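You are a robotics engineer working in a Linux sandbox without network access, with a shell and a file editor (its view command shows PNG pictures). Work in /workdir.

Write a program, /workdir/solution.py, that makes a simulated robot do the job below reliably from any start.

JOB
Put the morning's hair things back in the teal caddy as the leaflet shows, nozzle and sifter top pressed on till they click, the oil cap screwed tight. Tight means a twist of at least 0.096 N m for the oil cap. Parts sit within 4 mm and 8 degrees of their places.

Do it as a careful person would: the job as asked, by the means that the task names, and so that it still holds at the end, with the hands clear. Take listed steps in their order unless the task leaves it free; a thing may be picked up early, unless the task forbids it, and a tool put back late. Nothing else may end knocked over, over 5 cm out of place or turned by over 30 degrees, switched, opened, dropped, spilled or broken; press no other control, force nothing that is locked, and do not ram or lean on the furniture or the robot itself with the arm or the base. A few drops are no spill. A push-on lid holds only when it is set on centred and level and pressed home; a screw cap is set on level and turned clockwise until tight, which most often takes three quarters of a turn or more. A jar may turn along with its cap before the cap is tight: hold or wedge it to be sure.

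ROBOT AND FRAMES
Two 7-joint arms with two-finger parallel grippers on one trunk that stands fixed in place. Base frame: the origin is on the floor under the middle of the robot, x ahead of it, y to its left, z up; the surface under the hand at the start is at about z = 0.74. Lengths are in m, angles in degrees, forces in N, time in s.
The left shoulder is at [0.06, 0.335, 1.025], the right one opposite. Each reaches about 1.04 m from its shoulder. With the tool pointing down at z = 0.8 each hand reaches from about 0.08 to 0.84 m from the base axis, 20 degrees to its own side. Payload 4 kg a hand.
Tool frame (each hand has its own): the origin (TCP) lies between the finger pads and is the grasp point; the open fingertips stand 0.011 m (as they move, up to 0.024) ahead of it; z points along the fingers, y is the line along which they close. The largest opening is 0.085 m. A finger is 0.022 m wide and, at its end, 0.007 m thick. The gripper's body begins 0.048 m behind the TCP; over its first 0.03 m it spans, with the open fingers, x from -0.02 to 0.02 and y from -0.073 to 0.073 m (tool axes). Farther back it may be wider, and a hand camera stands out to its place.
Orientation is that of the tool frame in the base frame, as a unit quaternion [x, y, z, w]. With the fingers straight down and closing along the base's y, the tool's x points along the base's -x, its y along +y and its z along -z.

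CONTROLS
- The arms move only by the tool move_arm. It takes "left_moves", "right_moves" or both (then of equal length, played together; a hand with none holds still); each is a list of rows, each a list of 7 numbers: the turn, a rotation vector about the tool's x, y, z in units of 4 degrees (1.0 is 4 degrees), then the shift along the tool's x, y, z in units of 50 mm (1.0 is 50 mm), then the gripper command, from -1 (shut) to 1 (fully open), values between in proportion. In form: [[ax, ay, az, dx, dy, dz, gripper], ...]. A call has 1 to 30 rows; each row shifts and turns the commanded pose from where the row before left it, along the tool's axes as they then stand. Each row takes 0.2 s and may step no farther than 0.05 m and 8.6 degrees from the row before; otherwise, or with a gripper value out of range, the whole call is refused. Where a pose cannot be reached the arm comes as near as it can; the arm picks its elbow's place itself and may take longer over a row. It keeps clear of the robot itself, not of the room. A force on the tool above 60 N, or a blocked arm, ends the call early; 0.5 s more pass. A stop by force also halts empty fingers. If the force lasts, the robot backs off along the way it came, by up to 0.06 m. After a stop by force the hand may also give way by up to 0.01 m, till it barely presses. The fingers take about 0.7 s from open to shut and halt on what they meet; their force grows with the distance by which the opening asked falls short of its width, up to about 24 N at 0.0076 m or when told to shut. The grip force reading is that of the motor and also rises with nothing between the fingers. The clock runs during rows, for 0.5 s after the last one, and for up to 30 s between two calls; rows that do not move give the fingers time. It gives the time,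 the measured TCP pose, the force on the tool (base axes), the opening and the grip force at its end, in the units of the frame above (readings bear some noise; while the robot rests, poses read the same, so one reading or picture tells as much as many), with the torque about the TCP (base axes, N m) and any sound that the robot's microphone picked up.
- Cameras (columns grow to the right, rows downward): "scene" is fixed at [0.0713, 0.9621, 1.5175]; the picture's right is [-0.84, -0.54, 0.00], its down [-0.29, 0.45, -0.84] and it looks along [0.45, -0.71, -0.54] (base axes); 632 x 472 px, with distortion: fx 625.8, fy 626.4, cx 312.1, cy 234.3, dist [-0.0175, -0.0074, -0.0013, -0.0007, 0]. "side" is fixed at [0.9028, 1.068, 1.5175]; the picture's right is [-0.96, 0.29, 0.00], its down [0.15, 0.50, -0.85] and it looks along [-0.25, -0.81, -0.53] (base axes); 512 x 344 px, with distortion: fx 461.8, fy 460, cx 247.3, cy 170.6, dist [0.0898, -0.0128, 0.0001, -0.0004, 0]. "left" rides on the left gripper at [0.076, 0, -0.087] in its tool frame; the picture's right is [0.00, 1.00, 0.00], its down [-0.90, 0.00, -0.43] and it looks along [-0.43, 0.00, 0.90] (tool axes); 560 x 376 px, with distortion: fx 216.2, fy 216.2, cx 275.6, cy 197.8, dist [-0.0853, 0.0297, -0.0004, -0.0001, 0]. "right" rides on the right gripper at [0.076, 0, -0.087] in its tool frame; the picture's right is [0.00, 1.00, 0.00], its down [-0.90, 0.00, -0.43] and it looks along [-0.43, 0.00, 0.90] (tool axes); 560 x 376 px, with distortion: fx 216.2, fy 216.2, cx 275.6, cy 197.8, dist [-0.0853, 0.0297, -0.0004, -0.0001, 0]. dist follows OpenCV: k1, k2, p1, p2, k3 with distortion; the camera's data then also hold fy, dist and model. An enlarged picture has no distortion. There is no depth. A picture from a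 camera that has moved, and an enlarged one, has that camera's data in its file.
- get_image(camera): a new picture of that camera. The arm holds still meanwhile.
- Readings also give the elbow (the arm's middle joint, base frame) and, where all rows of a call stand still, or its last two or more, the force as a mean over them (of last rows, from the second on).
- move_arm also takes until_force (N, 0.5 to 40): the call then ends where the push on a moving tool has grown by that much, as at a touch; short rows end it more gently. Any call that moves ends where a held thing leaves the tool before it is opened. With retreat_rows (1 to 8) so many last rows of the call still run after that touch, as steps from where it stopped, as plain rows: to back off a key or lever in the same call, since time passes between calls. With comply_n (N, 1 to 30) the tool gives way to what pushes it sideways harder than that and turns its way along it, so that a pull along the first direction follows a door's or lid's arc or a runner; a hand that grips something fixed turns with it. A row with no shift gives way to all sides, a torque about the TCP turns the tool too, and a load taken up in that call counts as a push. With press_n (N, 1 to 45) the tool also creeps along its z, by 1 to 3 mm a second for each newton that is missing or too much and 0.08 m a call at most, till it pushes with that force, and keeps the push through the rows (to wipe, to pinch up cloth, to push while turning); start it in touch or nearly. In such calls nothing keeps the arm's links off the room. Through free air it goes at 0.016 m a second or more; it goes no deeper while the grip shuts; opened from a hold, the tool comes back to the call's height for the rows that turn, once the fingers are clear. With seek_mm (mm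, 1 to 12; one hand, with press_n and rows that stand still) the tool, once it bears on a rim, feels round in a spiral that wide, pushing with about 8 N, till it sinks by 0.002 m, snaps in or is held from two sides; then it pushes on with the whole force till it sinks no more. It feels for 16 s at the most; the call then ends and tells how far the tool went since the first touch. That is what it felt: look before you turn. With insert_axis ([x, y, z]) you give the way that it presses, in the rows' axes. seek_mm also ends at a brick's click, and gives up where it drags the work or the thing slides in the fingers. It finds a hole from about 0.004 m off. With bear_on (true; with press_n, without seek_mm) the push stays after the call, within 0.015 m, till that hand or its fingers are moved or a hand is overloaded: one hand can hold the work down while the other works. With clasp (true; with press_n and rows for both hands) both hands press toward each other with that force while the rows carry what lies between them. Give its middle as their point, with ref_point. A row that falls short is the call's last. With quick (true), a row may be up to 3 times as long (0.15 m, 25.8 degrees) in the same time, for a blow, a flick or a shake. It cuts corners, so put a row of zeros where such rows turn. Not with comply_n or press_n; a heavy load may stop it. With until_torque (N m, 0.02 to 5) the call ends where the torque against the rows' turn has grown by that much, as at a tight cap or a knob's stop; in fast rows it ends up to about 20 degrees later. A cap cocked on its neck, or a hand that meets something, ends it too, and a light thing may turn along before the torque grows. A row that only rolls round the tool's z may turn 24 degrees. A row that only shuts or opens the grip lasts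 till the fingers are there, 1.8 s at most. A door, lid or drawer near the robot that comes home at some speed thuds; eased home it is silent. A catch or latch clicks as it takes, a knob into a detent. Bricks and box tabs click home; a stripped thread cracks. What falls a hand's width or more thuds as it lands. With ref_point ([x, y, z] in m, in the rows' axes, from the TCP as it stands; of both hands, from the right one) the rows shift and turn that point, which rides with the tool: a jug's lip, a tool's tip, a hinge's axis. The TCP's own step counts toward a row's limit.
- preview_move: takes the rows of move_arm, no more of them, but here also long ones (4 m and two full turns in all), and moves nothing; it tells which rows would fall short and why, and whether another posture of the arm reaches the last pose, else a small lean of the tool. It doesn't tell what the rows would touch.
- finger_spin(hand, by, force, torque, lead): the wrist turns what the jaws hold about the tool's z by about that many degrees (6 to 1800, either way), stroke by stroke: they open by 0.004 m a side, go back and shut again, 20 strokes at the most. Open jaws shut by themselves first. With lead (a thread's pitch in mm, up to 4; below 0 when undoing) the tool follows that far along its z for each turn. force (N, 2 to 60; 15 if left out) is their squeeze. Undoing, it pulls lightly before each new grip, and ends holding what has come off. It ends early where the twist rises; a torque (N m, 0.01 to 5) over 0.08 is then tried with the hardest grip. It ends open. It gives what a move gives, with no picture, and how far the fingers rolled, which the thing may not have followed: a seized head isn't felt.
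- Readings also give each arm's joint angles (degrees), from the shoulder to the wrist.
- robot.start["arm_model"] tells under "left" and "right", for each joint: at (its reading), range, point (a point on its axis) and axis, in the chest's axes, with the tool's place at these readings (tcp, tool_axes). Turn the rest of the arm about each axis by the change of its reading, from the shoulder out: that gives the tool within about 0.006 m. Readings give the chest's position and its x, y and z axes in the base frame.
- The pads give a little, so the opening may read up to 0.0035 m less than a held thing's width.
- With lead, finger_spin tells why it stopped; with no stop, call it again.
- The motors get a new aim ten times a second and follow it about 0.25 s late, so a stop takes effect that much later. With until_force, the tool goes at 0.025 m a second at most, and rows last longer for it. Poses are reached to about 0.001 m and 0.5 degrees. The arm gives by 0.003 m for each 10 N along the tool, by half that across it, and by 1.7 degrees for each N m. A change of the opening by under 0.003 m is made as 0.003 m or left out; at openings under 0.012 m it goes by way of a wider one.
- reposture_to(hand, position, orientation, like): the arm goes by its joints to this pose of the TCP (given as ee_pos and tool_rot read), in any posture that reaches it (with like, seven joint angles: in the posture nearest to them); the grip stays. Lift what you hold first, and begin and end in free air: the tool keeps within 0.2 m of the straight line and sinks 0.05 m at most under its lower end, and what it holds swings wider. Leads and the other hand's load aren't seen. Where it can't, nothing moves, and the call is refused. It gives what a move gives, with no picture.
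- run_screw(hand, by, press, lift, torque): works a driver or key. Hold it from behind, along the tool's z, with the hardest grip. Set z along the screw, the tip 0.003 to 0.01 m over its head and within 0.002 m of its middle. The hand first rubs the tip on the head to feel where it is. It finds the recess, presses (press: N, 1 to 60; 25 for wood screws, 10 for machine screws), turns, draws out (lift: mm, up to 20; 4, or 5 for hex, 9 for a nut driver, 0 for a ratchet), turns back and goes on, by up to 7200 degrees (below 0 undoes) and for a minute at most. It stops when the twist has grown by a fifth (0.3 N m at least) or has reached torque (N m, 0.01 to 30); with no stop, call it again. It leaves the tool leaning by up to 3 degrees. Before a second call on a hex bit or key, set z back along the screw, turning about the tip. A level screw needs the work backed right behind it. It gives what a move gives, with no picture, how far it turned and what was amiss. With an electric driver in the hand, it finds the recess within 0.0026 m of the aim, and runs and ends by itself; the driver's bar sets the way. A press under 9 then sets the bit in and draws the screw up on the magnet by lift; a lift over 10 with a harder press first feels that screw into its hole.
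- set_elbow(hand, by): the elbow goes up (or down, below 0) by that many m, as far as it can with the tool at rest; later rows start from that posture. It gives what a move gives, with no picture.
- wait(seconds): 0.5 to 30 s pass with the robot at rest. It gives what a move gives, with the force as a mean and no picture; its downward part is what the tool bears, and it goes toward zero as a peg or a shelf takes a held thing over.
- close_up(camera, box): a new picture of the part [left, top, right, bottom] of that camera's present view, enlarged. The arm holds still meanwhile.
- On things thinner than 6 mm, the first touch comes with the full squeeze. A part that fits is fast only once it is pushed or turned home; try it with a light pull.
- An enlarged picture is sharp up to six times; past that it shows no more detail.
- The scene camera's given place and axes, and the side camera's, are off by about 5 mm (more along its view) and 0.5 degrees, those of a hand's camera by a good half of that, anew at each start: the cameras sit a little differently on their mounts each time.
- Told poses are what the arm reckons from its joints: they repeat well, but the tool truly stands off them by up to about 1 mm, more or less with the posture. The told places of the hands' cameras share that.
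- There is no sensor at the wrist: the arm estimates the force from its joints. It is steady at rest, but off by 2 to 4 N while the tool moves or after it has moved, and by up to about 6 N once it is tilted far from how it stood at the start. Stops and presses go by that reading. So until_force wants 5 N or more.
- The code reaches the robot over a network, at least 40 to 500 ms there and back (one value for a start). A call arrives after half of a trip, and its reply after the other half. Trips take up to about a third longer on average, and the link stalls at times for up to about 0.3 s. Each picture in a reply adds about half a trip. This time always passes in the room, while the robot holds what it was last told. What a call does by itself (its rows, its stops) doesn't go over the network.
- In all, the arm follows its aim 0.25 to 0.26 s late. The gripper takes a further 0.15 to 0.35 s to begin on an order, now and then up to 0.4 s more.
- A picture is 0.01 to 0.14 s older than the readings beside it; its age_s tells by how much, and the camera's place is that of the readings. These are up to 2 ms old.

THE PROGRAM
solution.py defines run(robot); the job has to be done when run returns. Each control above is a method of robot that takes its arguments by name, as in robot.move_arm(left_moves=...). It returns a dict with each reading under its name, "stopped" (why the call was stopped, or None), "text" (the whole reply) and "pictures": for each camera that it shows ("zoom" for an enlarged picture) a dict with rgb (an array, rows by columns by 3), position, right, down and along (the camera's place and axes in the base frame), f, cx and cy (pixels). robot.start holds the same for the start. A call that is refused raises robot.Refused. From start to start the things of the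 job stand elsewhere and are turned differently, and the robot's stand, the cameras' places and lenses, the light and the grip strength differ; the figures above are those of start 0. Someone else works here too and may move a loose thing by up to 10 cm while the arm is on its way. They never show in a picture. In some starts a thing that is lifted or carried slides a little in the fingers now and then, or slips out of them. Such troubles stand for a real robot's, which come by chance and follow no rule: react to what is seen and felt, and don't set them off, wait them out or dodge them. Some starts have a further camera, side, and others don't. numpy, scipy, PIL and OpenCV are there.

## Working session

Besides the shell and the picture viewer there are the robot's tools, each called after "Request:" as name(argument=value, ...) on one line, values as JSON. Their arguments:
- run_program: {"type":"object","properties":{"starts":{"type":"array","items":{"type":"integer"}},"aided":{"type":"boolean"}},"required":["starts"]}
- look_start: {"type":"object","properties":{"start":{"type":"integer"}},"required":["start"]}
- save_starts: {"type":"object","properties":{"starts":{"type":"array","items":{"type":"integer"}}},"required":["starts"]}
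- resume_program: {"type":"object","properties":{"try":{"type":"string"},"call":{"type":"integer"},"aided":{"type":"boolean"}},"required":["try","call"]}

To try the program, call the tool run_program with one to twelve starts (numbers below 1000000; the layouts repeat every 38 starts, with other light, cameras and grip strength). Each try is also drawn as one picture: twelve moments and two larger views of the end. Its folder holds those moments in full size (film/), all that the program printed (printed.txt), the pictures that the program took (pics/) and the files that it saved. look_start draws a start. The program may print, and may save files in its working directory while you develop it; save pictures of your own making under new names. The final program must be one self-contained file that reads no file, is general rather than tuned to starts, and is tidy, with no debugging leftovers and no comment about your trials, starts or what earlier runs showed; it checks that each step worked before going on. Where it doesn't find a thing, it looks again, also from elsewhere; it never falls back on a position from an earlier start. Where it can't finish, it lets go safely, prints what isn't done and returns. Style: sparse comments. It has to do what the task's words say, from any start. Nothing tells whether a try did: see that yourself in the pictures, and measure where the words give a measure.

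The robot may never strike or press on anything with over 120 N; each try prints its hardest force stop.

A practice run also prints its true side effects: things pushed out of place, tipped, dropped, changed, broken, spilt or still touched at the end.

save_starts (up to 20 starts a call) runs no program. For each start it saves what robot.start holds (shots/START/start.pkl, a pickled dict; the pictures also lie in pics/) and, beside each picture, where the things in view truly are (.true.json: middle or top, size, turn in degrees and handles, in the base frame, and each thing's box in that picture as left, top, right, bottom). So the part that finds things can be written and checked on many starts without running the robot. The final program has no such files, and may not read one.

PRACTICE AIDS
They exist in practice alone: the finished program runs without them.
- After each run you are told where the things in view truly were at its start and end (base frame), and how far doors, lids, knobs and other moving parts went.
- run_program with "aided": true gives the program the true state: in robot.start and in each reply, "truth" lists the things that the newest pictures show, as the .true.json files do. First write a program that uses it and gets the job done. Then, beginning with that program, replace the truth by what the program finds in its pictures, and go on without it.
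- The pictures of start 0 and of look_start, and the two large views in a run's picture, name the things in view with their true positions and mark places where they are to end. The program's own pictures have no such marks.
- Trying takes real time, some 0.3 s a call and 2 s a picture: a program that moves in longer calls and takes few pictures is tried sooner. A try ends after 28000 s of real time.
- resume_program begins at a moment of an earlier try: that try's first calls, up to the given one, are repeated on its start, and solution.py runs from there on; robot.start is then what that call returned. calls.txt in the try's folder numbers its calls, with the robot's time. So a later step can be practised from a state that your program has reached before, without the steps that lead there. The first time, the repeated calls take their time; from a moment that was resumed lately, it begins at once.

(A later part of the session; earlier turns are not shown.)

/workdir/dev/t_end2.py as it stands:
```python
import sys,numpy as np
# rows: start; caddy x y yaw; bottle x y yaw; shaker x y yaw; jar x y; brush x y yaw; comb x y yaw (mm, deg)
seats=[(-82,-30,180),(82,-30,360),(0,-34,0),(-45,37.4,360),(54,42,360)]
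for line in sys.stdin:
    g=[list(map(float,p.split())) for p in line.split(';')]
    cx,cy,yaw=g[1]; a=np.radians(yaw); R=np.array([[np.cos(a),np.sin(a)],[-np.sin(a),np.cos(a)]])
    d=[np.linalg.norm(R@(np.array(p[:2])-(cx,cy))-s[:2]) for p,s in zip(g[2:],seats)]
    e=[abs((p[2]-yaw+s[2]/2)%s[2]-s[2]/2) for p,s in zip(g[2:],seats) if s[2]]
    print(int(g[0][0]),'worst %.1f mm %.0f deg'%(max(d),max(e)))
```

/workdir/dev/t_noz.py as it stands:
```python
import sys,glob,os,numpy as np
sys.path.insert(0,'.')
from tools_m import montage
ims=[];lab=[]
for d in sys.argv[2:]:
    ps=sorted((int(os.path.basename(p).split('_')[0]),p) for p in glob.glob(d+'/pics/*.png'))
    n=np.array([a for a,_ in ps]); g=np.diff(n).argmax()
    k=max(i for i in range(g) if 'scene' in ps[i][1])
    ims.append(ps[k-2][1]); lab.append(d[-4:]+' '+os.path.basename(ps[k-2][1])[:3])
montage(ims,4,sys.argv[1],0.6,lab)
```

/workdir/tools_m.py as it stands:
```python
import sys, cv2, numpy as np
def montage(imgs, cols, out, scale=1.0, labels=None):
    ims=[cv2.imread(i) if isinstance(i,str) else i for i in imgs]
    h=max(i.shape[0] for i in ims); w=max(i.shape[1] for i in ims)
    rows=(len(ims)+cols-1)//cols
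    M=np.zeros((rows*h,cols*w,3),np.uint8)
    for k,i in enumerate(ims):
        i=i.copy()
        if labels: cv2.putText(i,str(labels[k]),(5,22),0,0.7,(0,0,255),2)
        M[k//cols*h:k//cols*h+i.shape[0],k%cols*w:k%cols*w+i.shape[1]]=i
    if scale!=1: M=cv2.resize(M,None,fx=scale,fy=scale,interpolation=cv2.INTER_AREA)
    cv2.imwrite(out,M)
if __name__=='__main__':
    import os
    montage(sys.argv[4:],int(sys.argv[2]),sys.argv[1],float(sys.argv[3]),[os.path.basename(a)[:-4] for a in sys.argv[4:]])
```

Request:
run_program(starts=[2087,2088,2089,2090,2091,2092,2093,2094,2095,2096,2097,2098])

```text
start 2087: the program ran to its end; ended at 530 s after 395 calls; force stops 0; side effects: none; picture: runs/068_start2087/film.png
truly, at the start (base frame, m): hair care caddy middle [0.636, 0.141, 0.774], turned -89.0 degrees; coconut oil bottle middle [0.428, 0.189, 0.794], turned -113.0 degrees; powder shaker middle [0.698, -0.079, 0.798], turned -141.0 degrees; hair band jar middle [0.445, -0.058, 0.769], turned 88.0 degrees; small hairbrush middle [0.701, -0.165, 0.752], turned -93.0 degrees; wide-tooth comb middle [0.683, 0.464, 0.759], turned -80.0 degrees; dripper nozzle middle [0.774, 0.335, 0.754], turned 12.0 degrees; oil cap middle [0.784, 0.093, 0.762], turned -101.0 degrees; sifter top middle [0.766, 0.011, 0.75], turned -37.0 degrees; wooden rest middle [0.686, 0.441, 0.748], turned -80.0 degrees; medium heated roller middle [0.588, 0.61, 0.771], turned 90.0 degrees; large heated roller middle [0.658, 0.61, 0.771], turned 90.0 degrees; heater lead middle [0.681, 0.575, 0.743]; small heated roller middle [0.728, 0.61, 0.771], turned 90.0 degrees; large heated roller middle [0.588, 0.68, 0.771], turned 90.0 degrees; small heated roller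 middle [0.658, 0.68, 0.771], turned 90.0 degrees
truly, at the end (base frame, m): hair care caddy middle [0.636, 0.141, 0.774], turned -89.0 degrees; coconut oil bottle middle [0.604, 0.222, 0.808], turned -91.0 degrees; powder shaker middle [0.607, 0.058, 0.812], turned -87.0 degrees; hair band jar middle [0.601, 0.139, 0.783], turned -106.0 degrees; small hairbrush middle [0.672, 0.186, 0.839], turned -88.0 degrees; wide-tooth comb middle [0.679, 0.085, 0.841], turned -89.0 degrees; dripper nozzle middle [0.604, 0.222, 0.869], turned -4.0 degrees; oil cap middle [0.604, 0.222, 0.867], turned -103.0 degrees; sifter top middle [0.607, 0.058, 0.869], turned -33.0 degrees
Everything is back in the caddy.

start 2088: the program ran to its end; ended at 570 s after 411 calls; force stops 0; side effects: none; picture: runs/068_start2088/film.png
truly, at the start (base frame, m): hair care caddy middle [0.659, 0.021, 0.774], turned -170.0 degrees; coconut oil bottle middle [0.437, 0.131, 0.794], turned 152.0 degrees; powder shaker middle [0.591, -0.161, 0.798], turned 129.0 degrees; hair band jar middle [0.605, -0.405, 0.769], turned -77.0 degrees; small hairbrush middle [0.623, -0.311, 0.752], turned -86.0 degrees; wide-tooth comb middle [0.586, 0.322, 0.759], turned -85.0 degrees; dripper nozzle middle [0.641, 0.205, 0.754], turned 35.0 degrees; oil cap middle [0.523, -0.106, 0.762], turned 112.0 degrees; sifter top middle [0.489, -0.252, 0.75], turned 126.0 degrees; wooden rest middle [0.588, 0.3, 0.748], turned -85.0 degrees; medium heated roller middle [0.588, 0.46, 0.771], turned 90.0 degrees; caddy leaflet middle [0.916, -0.004, 0.873], turned -91.0 degrees; heater lead middle [0.681, 0.425, 0.743]; large heated roller middle [0.658, 0.46, 0.771], turned 90.0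 degrees
truly, at the end (base frame, m): hair care caddy middle [0.659, 0.021, 0.774], turned -170.0 degrees; coconut oil bottle middle [0.735, 0.065, 0.808], turned -172.0 degrees; powder shaker middle [0.573, 0.036, 0.812], turned -168.0 degrees; hair band jar middle [0.653, 0.055, 0.783], turned 38.0 degrees; small hairbrush middle [0.71, -0.008, 0.839], turned -169.0 degrees; wide-tooth comb middle [0.613, -0.03, 0.841], turned -170.0 degrees; dripper nozzle middle [0.735, 0.065, 0.869], turned -14.0 degrees; oil cap middle [0.735, 0.065, 0.867], turned 160.0 degrees; sifter top middle [0.573, 0.036, 0.869], turned 167.0 degrees
Everything is back in the caddy.

start 2089: the program ran to its end; ended at 562 s after 403 calls; force stops 0; side effects: none; picture: runs/068_start2089/film.png
truly, at the start (base frame, m): hair care caddy middle [0.525, 0.073, 0.774], turned 6.0 degrees; coconut oil bottle middle [0.666, 0.228, 0.794], turned -161.0 degrees; powder shaker middle [0.577, -0.055, 0.798], turned -18.0 degrees; hair band jar middle [0.436, -0.108, 0.769], turned -152.0 degrees; small hairbrush middle [0.595, -0.155, 0.752], turned -110.0 degrees; wide-tooth comb middle [0.462, 0.389, 0.759], turned -120.0 degrees; dripper nozzle middle [0.413, 0.219, 0.754], turned -141.0 degrees; oil cap middle [0.7, 0.125, 0.762], turned -138.0 degrees; sifter top middle [0.71, 0.043, 0.75], turned 37.0 degrees; wooden rest middle [0.45, 0.369, 0.748], turned -120.0 degrees; medium heated roller middle [0.538, 0.56, 0.771], turned 90.0 degrees; large heated roller middle [0.608, 0.56, 0.771], turned 90.0 degrees; heater lead middle [0.631, 0.525, 0.743]; small heated roller middle [0.678, 0.56, 0.771], turned 90.0 degrees; large heated roller middle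 [0.538, 0.63, 0.771], turned 90.0 degrees; small heated roller middle [0.608, 0.63, 0.771], turned 90.0 degrees
truly, at the end (base frame, m): hair care caddy middle [0.525, 0.073, 0.774], turned 6.0 degrees; coconut oil bottle middle [0.447, 0.035, 0.808], turned -176.0 degrees; powder shaker middle [0.61, 0.05, 0.812], turned 3.0 degrees; hair band jar middle [0.529, 0.038, 0.783], turned -117.0 degrees; small hairbrush middle [0.477, 0.105, 0.839], turned 5.0 degrees; wide-tooth comb middle [0.576, 0.119, 0.841], turned 5.0 degrees; dripper nozzle middle [0.447, 0.035, 0.87], turned -151.0 degrees; oil cap middle [0.447, 0.035, 0.867], turned -149.0 degrees; sifter top middle [0.61, 0.05, 0.869], turned 39.0 degrees; wooden rest middle [0.45, 0.369, 0.748], turned -120.0 degrees
Everything is back in the caddy.

start 2090: the program ran to its end; ended at 563 s after 398 calls; force stops 0; side effects: none; picture: runs/068_start2090/film.png
truly, at the start (base frame, m): hair care caddy middle [0.627, 0.087, 0.774], turned 102.0 degrees; coconut oil bottle middle [0.769, 0.115, 0.794], turned 74.0 degrees; powder shaker middle [0.601, -0.155, 0.798], turned 78.0 degrees; hair band jar middle [0.74, -0.357, 0.769], turned 13.0 degrees; small hairbrush middle [0.7, -0.231, 0.752], turned -85.0 degrees; wide-tooth comb middle [0.691, 0.378, 0.759], turned -81.0 degrees; dripper nozzle middle [0.623, 0.27, 0.754], turned 124.0 degrees; oil cap middle [0.427, 0.232, 0.762], turned 159.0 degrees; sifter top middle [0.522, -0.184, 0.75], turned 13.0 degrees; wooden rest middle [0.694, 0.355, 0.748], turned -81.0 degrees; medium heated roller middle [0.638, 0.51, 0.771], turned 90.0 degrees; large heated roller middle [0.708, 0.51, 0.771], turned 90.0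 degrees; heater lead middle [0.731, 0.475, 0.743]
truly, at the end (base frame, m): hair care caddy middle [0.627, 0.087, 0.774], turned 102.0 degrees; coconut oil bottle middle [0.673, 0.013, 0.808], turned 100.0 degrees; powder shaker middle [0.638, 0.173, 0.812], turned 101.0 degrees; hair band jar middle [0.66, 0.095, 0.783], turned 129.0 degrees; small hairbrush middle [0.599, 0.035, 0.839], turned 105.0 degrees; wide-tooth comb middle [0.574, 0.133, 0.841], turned 101.0 degrees; dripper nozzle middle [0.673, 0.013, 0.87], turned 75.0 degrees; oil cap middle [0.673, 0.013, 0.867], turned -146.0 degrees; sifter top middle [0.638, 0.173, 0.869], turned 55.0 degrees
Everything is back in the caddy.

start 2091: the program ran to its end; ended at 725 s after 401 calls; force stops 0; side effects: none; picture: runs/068_start2091/film.png
truly, at the start (base frame, m): hair care caddy middle [0.371, 0.223, 0.774], turned -165.0 degrees; coconut oil bottle middle [0.614, 0.058, 0.794], turned 90.0 degrees; powder shaker middle [0.67, -0.025, 0.798], turned -132.0 degrees; hair band jar middle [0.693, 0.171, 0.769], turned -42.0 degrees; small hairbrush middle [0.615, -0.122, 0.752], turned -100.0 degrees; wide-tooth comb middle [0.526, 0.461, 0.759], turned -78.0 degrees; dripper nozzle middle [0.537, 0.263, 0.754], turned 113.0 degrees; oil cap middle [0.464, 0.053, 0.762], turned 141.0 degrees; sifter top middle [0.664, -0.246, 0.75], turned 91.0 degrees; wooden rest middle [0.531, 0.439, 0.748], turned -78.0 degrees
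truly, at the end (base frame, m): hair care caddy middle [0.371, 0.223, 0.774], turned -165.0 degrees; coconut oil bottle middle [0.443, 0.273, 0.808], turned 13.0 degrees; powder shaker middle [0.284, 0.232, 0.812], turned -166.0 degrees; hair band jar middle [0.361, 0.256, 0.783], turned 152.0 degrees; small hairbrush middle [0.423, 0.199, 0.839], turned -165.0 degrees; wide-tooth comb middle [0.329, 0.169, 0.841], turned -164.0 degrees; dripper nozzle middle [0.443, 0.273, 0.869], turned 110.0 degrees; oil cap middle [0.443, 0.273, 0.867], turned 169.0 degrees; sifter top middle [0.284, 0.232, 0.869], turned 165.0 degrees
Everything is back in the caddy.

start 2092: the program ran to its end; ended at 664 s after 428 calls; force stops 0; side effects: none; picture: runs/068_start2092/film.png
truly, at the start (base frame, m): hair care caddy middle [0.623, 0.164, 0.774], turned -10.0 degrees; coconut oil bottle middle [0.646, 0.317, 0.794], turned -37.0 degrees; powder shaker middle [0.675, -0.06, 0.798], turned -133.0 degrees; hair band jar middle [0.706, 0.025, 0.769], turned 176.0 degrees; small hairbrush middle [0.461, -0.138, 0.752], turned -73.0 degrees; wide-tooth comb middle [0.624, 0.459, 0.759], turned -100.0 degrees; dripper nozzle middle [0.487, 0.419, 0.748], turned 64.0 degrees; oil cap middle [0.415, 0.293, 0.762], turned 142.0 degrees; sifter top middle [0.391, 0.158, 0.75], turned -76.0 degrees; wooden rest middle [0.62, 0.436, 0.748], turned -100.0 degrees; medium heated roller middle [0.538, 0.61, 0.771], turned 90.0 degrees; large heated roller middle [0.608, 0.61, 0.771], turned 90.0 degrees; heater lead middle [0.631, 0.575, 0.743]; small heated roller middle [0.678, 0.61, 0.771], turned 90.0 degrees
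truly, at the end (base frame, m): hair care caddy middle [0.623, 0.165, 0.774], turned -10.0 degrees; coconut oil bottle middle [0.537, 0.15, 0.808], turned -12.0 degrees; powder shaker middle [0.697, 0.12, 0.812], turned -11.0 degrees; hair band jar middle [0.616, 0.132, 0.783], turned -119.0 degrees; small hairbrush middle [0.586, 0.21, 0.839], turned -9.0 degrees; wide-tooth comb middle [0.683, 0.196, 0.841], turned -10.0 degrees; dripper nozzle middle [0.537, 0.15, 0.87], turned -69.0 degrees; oil cap middle [0.537, 0.15, 0.867], turned 115.0 degrees; sifter top middle [0.697, 0.12, 0.869], turned 4.0 degrees
Everything is back in the caddy.

start 2093: the program ran to its end; ended at 536 s after 381 calls; force stops 0; side effects: none; picture: runs/068_start2093/film.png
truly, at the start (base frame, m): hair care caddy middle [0.561, 0.076, 0.774], turned 103.0 degrees; coconut oil bottle middle [0.707, 0.08, 0.794], turned -159.0 degrees; powder shaker middle [0.349, 0.049, 0.798], turned -37.0 degrees; hair band jar middle [0.641, -0.122, 0.769], turned -29.0 degrees; small hairbrush middle [0.619, -0.235, 0.752], turned -81.0 degrees; wide-tooth comb middle [0.66, 0.414, 0.759], turned -110.0 degrees; dripper nozzle middle [0.468, 0.261, 0.754], turned 97.0 degrees; oil cap middle [0.59, 0.254, 0.762], turned 36.0 degrees; sifter top middle [0.436, -0.177, 0.75], turned 42.0 degrees; wooden rest middle [0.652, 0.393, 0.748], turned -110.0 degrees; medium heated roller middle [0.538, 0.56, 0.771], turned 90.0 degrees; heater lead middle [0.631, 0.525, 0.743]; large heated roller middle [0.608, 0.56, 0.771], turned 90.0 degrees; caddy leaflet middle [0.854, 0.084, 0.873], turned -88.0 degrees; small heated roller middle [0.678, 0.56, 0.771], turned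 90.0 degrees; large heated roller middle [0.538, 0.63, 0.771], turned 90.0 degrees
truly, at the end (base frame, m): hair care caddy middle [0.561, 0.076, 0.774], turned 103.0 degrees; coconut oil bottle middle [0.608, 0.002, 0.808], turned 100.0 degrees; powder shaker middle [0.572, 0.163, 0.812], turned 103.0 degrees; hair band jar middle [0.594, 0.083, 0.783], turned 13.0 degrees; small hairbrush middle [0.534, 0.024, 0.839], turned 103.0 degrees; wide-tooth comb middle [0.507, 0.121, 0.841], turned 103.0 degrees; dripper nozzle middle [0.608, 0.002, 0.869], turned 79.0 degrees; oil cap middle [0.608, 0.002, 0.867], turned 16.0 degrees; sifter top middle [0.572, 0.163, 0.869], turned 69.0 degrees
Everything is back in the caddy.

start 2094: the program ran to its end; ended at 822 s after 428 calls; force stops 0; side effects: none; picture: runs/068_start2094/film.png
truly, at the start (base frame, m): hair care caddy middle [0.673, 0.02, 0.774], turned -90.0 degrees; coconut oil bottle middle [0.531, 0.024, 0.794], turned -150.0 degrees; powder shaker middle [0.778, 0.024, 0.798], turned -93.0 degrees; hair band jar middle [0.697, -0.318, 0.769], turned 72.0 degrees; small hairbrush middle [0.664, -0.206, 0.752], turned -71.0 degrees; wide-tooth comb middle [0.632, 0.308, 0.759], turned -113.0 degrees; dripper nozzle middle [0.649, 0.243, 0.76], turned -166.0 degrees; oil cap middle [0.784, 0.118, 0.762], turned 32.0 degrees; sifter top middle [0.535, -0.07, 0.75], turned -79.0 degrees; wooden rest middle [0.623, 0.287, 0.748], turned -113.0 degrees; medium heated roller middle [0.638, 0.51, 0.771], turned 90.0 degrees; large heated roller middle [0.708, 0.51, 0.771], turned 90.0 degrees
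truly, at the end (base frame, m): hair care caddy middle [0.673, 0.02, 0.774], turned -90.0 degrees; coconut oil bottle middle [0.643, 0.102, 0.808], turned -92.0 degrees; powder shaker middle [0.644, -0.062, 0.812], turned -90.0 degrees; hair band jar middle [0.639, 0.021, 0.783], turned 102.0 degrees; small hairbrush middle [0.71, 0.066, 0.839], turned -90.0 degrees; wide-tooth comb middle [0.715, -0.036, 0.841], turned -90.0 degrees; dripper nozzle middle [0.643, 0.102, 0.869], turned 179.0 degrees; oil cap middle [0.643, 0.102, 0.867], turned 17.0 degrees; sifter top middle [0.644, -0.062, 0.869], turned -82.0 degrees
Trouble: the fingers did not close on the oil cap.
Everything is back in the caddy.

start 2095: the program ran to its end; ended at 602 s after 403 calls; force stops 0; side effects: none; picture: runs/068_start2095/film.png
truly, at the start (base frame, m): hair care caddy middle [0.732, -0.053, 0.774], turned -3.0 degrees; coconut oil bottle middle [0.754, 0.102, 0.794], turned 176.0 degrees; powder shaker middle [0.537, -0.05, 0.798], turned 71.0 degrees; hair band jar middle [0.461, -0.103, 0.769], turned -162.0 degrees; small hairbrush middle [0.754, -0.276, 0.752], turned -123.0 degrees; wide-tooth comb middle [0.735, 0.379, 0.759], turned -99.0 degrees; dripper nozzle middle [0.573, 0.246, 0.754], turned -80.0 degrees; oil cap middle [0.736, 0.174, 0.762], turned -52.0 degrees; sifter top middle [0.59, -0.209, 0.75], turned -35.0 degrees; wooden rest middle [0.731, 0.356, 0.748], turned -99.0 degrees; medium heated roller middle [0.638, 0.51, 0.771], turned 90.0 degrees
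truly, at the end (base frame, m): hair care caddy middle [0.732, -0.051, 0.774], turned -4.0 degrees; coconut oil bottle middle [0.648, -0.076, 0.808], turned 175.0 degrees; powder shaker middle [0.811, -0.086, 0.812], turned -4.0 degrees; hair band jar middle [0.731, -0.085, 0.783], turned 134.0 degrees; small hairbrush middle [0.69, -0.011, 0.839], turned -3.0 degrees; wide-tooth comb middle [0.791, -0.013, 0.841], turned -4.0 degrees; dripper nozzle middle [0.649, -0.076, 0.87], turned -176.0 degrees; oil cap middle [0.648, -0.076, 0.867], turned -73.0 degrees; sifter top middle [0.811, -0.086, 0.869], turned -87.0 degrees
Everything is back in the caddy.

start 2096: the program ran to its end; ended at 695 s after 432 calls; force stops 0; side effects: none; picture: runs/068_start2096/film.png
truly, at the start (base frame, m): hair care caddy middle [0.661, 0.04, 0.774], turned -10.0 degrees; coconut oil bottle middle [0.697, 0.339, 0.794], turned 126.0 degrees; powder shaker middle [0.497, -0.164, 0.798], turned -34.0 degrees; hair band jar middle [0.471, 0.129, 0.769], turned 79.0 degrees; small hairbrush middle [0.645, -0.159, 0.752], turned -98.0 degrees; wide-tooth comb middle [0.548, 0.396, 0.759], turned -83.0 degrees; dripper nozzle middle [0.622, 0.276, 0.754], turned -48.0 degrees; oil cap middle [0.596, 0.206, 0.762], turned 53.0 degrees; sifter top middle [0.69, -0.249, 0.75], turned -96.0 degrees; wooden rest middle [0.55, 0.373, 0.748], turned -83.0 degrees
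truly, at the end (base frame, m): hair care caddy middle [0.661, 0.04, 0.774], turned -10.0 degrees; coconut oil bottle middle [0.575, 0.025, 0.808], turned 168.0 degrees; powder shaker middle [0.737, -0.005, 0.812], turned -11.0 degrees; hair band jar middle [0.655, 0.006, 0.783], turned 10.0 degrees; small hairbrush middle [0.623, 0.085, 0.839], turned -10.0 degrees; wide-tooth comb middle [0.722, 0.071, 0.841], turned -10.0 degrees; oil cap middle [0.575, 0.025, 0.867], turned 29.0 degrees; sifter top middle [0.737, -0.005, 0.869], turned 1.0 degrees
Trouble: the hair band jar is not where it was thought to be.
Everything is back in the caddy.

start 2097: the program ran to its end; ended at 600 s after 411 calls; force stops 0; side effects: none; picture: runs/068_start2097/film.png
truly, at the start (base frame, m): hair care caddy middle [0.611, -0.098, 0.774], turned -97.0 degrees; coconut oil bottle middle [0.59, 0.102, 0.794], turned 179.0 degrees; powder shaker middle [0.469, -0.28, 0.798], turned -7.0 degrees; hair band jar middle [0.498, 0.09, 0.769], turned -27.0 degrees; small hairbrush middle [0.644, -0.284, 0.752], turned -91.0 degrees; wide-tooth comb middle [0.525, 0.272, 0.759], turned -97.0 degrees; dripper nozzle middle [0.74, 0.181, 0.754], turned -132.0 degrees; oil cap middle [0.489, -0.143, 0.762], turned -101.0 degrees; sifter top middle [0.747, -0.078, 0.75], turned 88.0 degrees; wooden rest middle [0.522, 0.249, 0.748], turned -97.0 degrees; medium heated roller middle [0.588, 0.41, 0.771], turned 90.0 degrees
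truly, at the end (base frame, m): hair care caddy middle [0.612, -0.098, 0.774], turned -97.0 degrees; coconut oil bottle middle [0.592, -0.012, 0.808], turned 80.0 degrees; powder shaker middle [0.571, -0.174, 0.812], turned -97.0 degrees; hair band jar middle [0.577, -0.092, 0.783], turned -103.0 degrees; small hairbrush middle [0.654, -0.057, 0.839], turned -98.0 degrees; wide-tooth comb middle [0.645, -0.159, 0.841], turned -97.0 degrees; oil cap middle [0.592, -0.012, 0.867], turned -113.0 degrees; sifter top middle [0.571, -0.174, 0.869], turned 65.0 degrees
Trouble: the hair band jar is not where it was thought to be.
Everything is back in the caddy.

start 2098: the program ran to its end; ended at 523 s after 379 calls; force stops 0; side effects: none; picture: runs/068_start2098/film.png
truly, at the start (base frame, m): hair care caddy middle [0.671, -0.028, 0.774], turned -90.0 degrees; coconut oil bottle middle [0.719, 0.204, 0.794], turned -134.0 degrees; powder shaker middle [0.711, -0.19, 0.798], turned -180.0 degrees; hair band jar middle [0.481, 0.084, 0.769], turned 178.0 degrees; small hairbrush middle [0.623, -0.295, 0.752], turned -99.0 degrees; wide-tooth comb middle [0.579, 0.255, 0.759], turned -114.0 degrees; dripper nozzle middle [0.589, 0.398, 0.754], turned -89.0 degrees; oil cap middle [0.539, 0.003, 0.762], turned -88.0 degrees; sifter top middle [0.51, -0.059, 0.75], turned 144.0 degrees; wooden rest middle [0.569, 0.235, 0.748], turned -114.0 degrees; medium heated roller middle [0.588, 0.51, 0.771], turned 90.0 degrees; large heated roller middle [0.658, 0.51, 0.771], turned 90.0 degrees; heater lead middle [0.681, 0.475, 0.743]
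truly, at the end (base frame, m): hair care caddy middle [0.671, -0.028, 0.774], turned -90.0 degrees; coconut oil bottle middle [0.64, 0.053, 0.808], turned -92.0 degrees; powder shaker middle [0.642, -0.111, 0.812], turned -88.0 degrees; hair band jar middle [0.637, -0.028, 0.783], turned -167.0 degrees; small hairbrush middle [0.708, 0.017, 0.839], turned -90.0 degrees; wide-tooth comb middle [0.713, -0.083, 0.841], turned -90.0 degrees; dripper nozzle middle [0.64, 0.053, 0.87], turned -136.0 degrees; oil cap middle [0.64, 0.053, 0.867], turned -104.0 degrees; sifter top middle [0.642, -0.111, 0.869], turned 131.0 degrees
Everything is back in the caddy.
```

```bash
cd /workdir; python dev/t_end2.py <<'E'
2087;636 141 -89;604 222 -91;607 58 -87;601 139;672 186 -88;679 85 -89
2088;659 21 -170;735 65 -172;573 36 -168;653 55;710 -8 -169;613 -30 -170
2089;525 73 6;447 35 -176;610 50 3;529 38;477 105 5;576 119 5
2090;627 87 102;673 13 100;638 173 101;660 95;599 35 105;574 133 101
2091;371 223 -165;443 273 13;284 232 -166;361 256;423 199 -165;329 169 -164
2092;623 165 -10;537 150 -12;697 120 -11;616 132;586 210 -9;683 196 -10
2093;561 76 103;608 2 100;572 163 103;594 83;534 24 103;507 121 103
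2094;673 20 -90;643 102 -92;644 -62 -90;639 21;710 66 -90;715 -36 -90
2095;732 -51 -4;648 -76 175;811 -86 -4;731 -85;690 -11 -3;791 -13 -4
2096;661 40 -10;575 25 168;737 -5 -11;655 6;623 85 -10;722 71 -10
2097;612 -98 -97;592 -12 80;571 -174 -97;577 -92;654 -57 -98;645 -159 -97
2098;671 -28 -90;640 53 -92;642 -111 -88;637 -28;708 17 -90;713 -83 -90
E
python dev/t_noz.py tmp/m.png runs/068_start2096 runs/068_start2097; cmp solution.py dev/v8.py && echo same; cat runs/06[678]_*/printed.txt | grep -v Everything | sort | uniq -c
```

```text
2087 worst 2.7 mm 2 deg
2088 worst 0.5 mm 2 deg
2089 worst 2.2 mm 3 deg
2090 worst 2.0 mm 3 deg
2091 worst 1.2 mm 2 deg
2092 worst 2.0 mm 2 deg
2093 worst 2.1 mm 3 deg
2094 worst 2.0 mm 2 deg
2095 worst 2.2 mm 1 deg
2096 worst 1.3 mm 2 deg
2097 worst 3.1 mm 3 deg
2098 worst 1.4 mm 2 deg
same
      1 Trouble: the fingers did not close on the hairbrush.
      2 Trouble: the fingers did not close on the oil cap.
      1 Trouble: the fingers met something on their way to the hair band jar.
      3 Trouble: the hair band jar is not where it was thought to be.
      2 Trouble: the nozzle is not where it was thought to be.
      1 Trouble: the nozzle slipped out of the fingers.
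```

View /workdir/tmp/m.png

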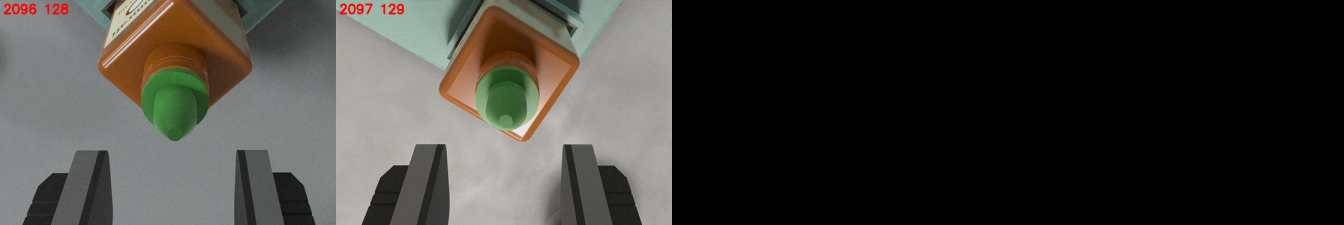

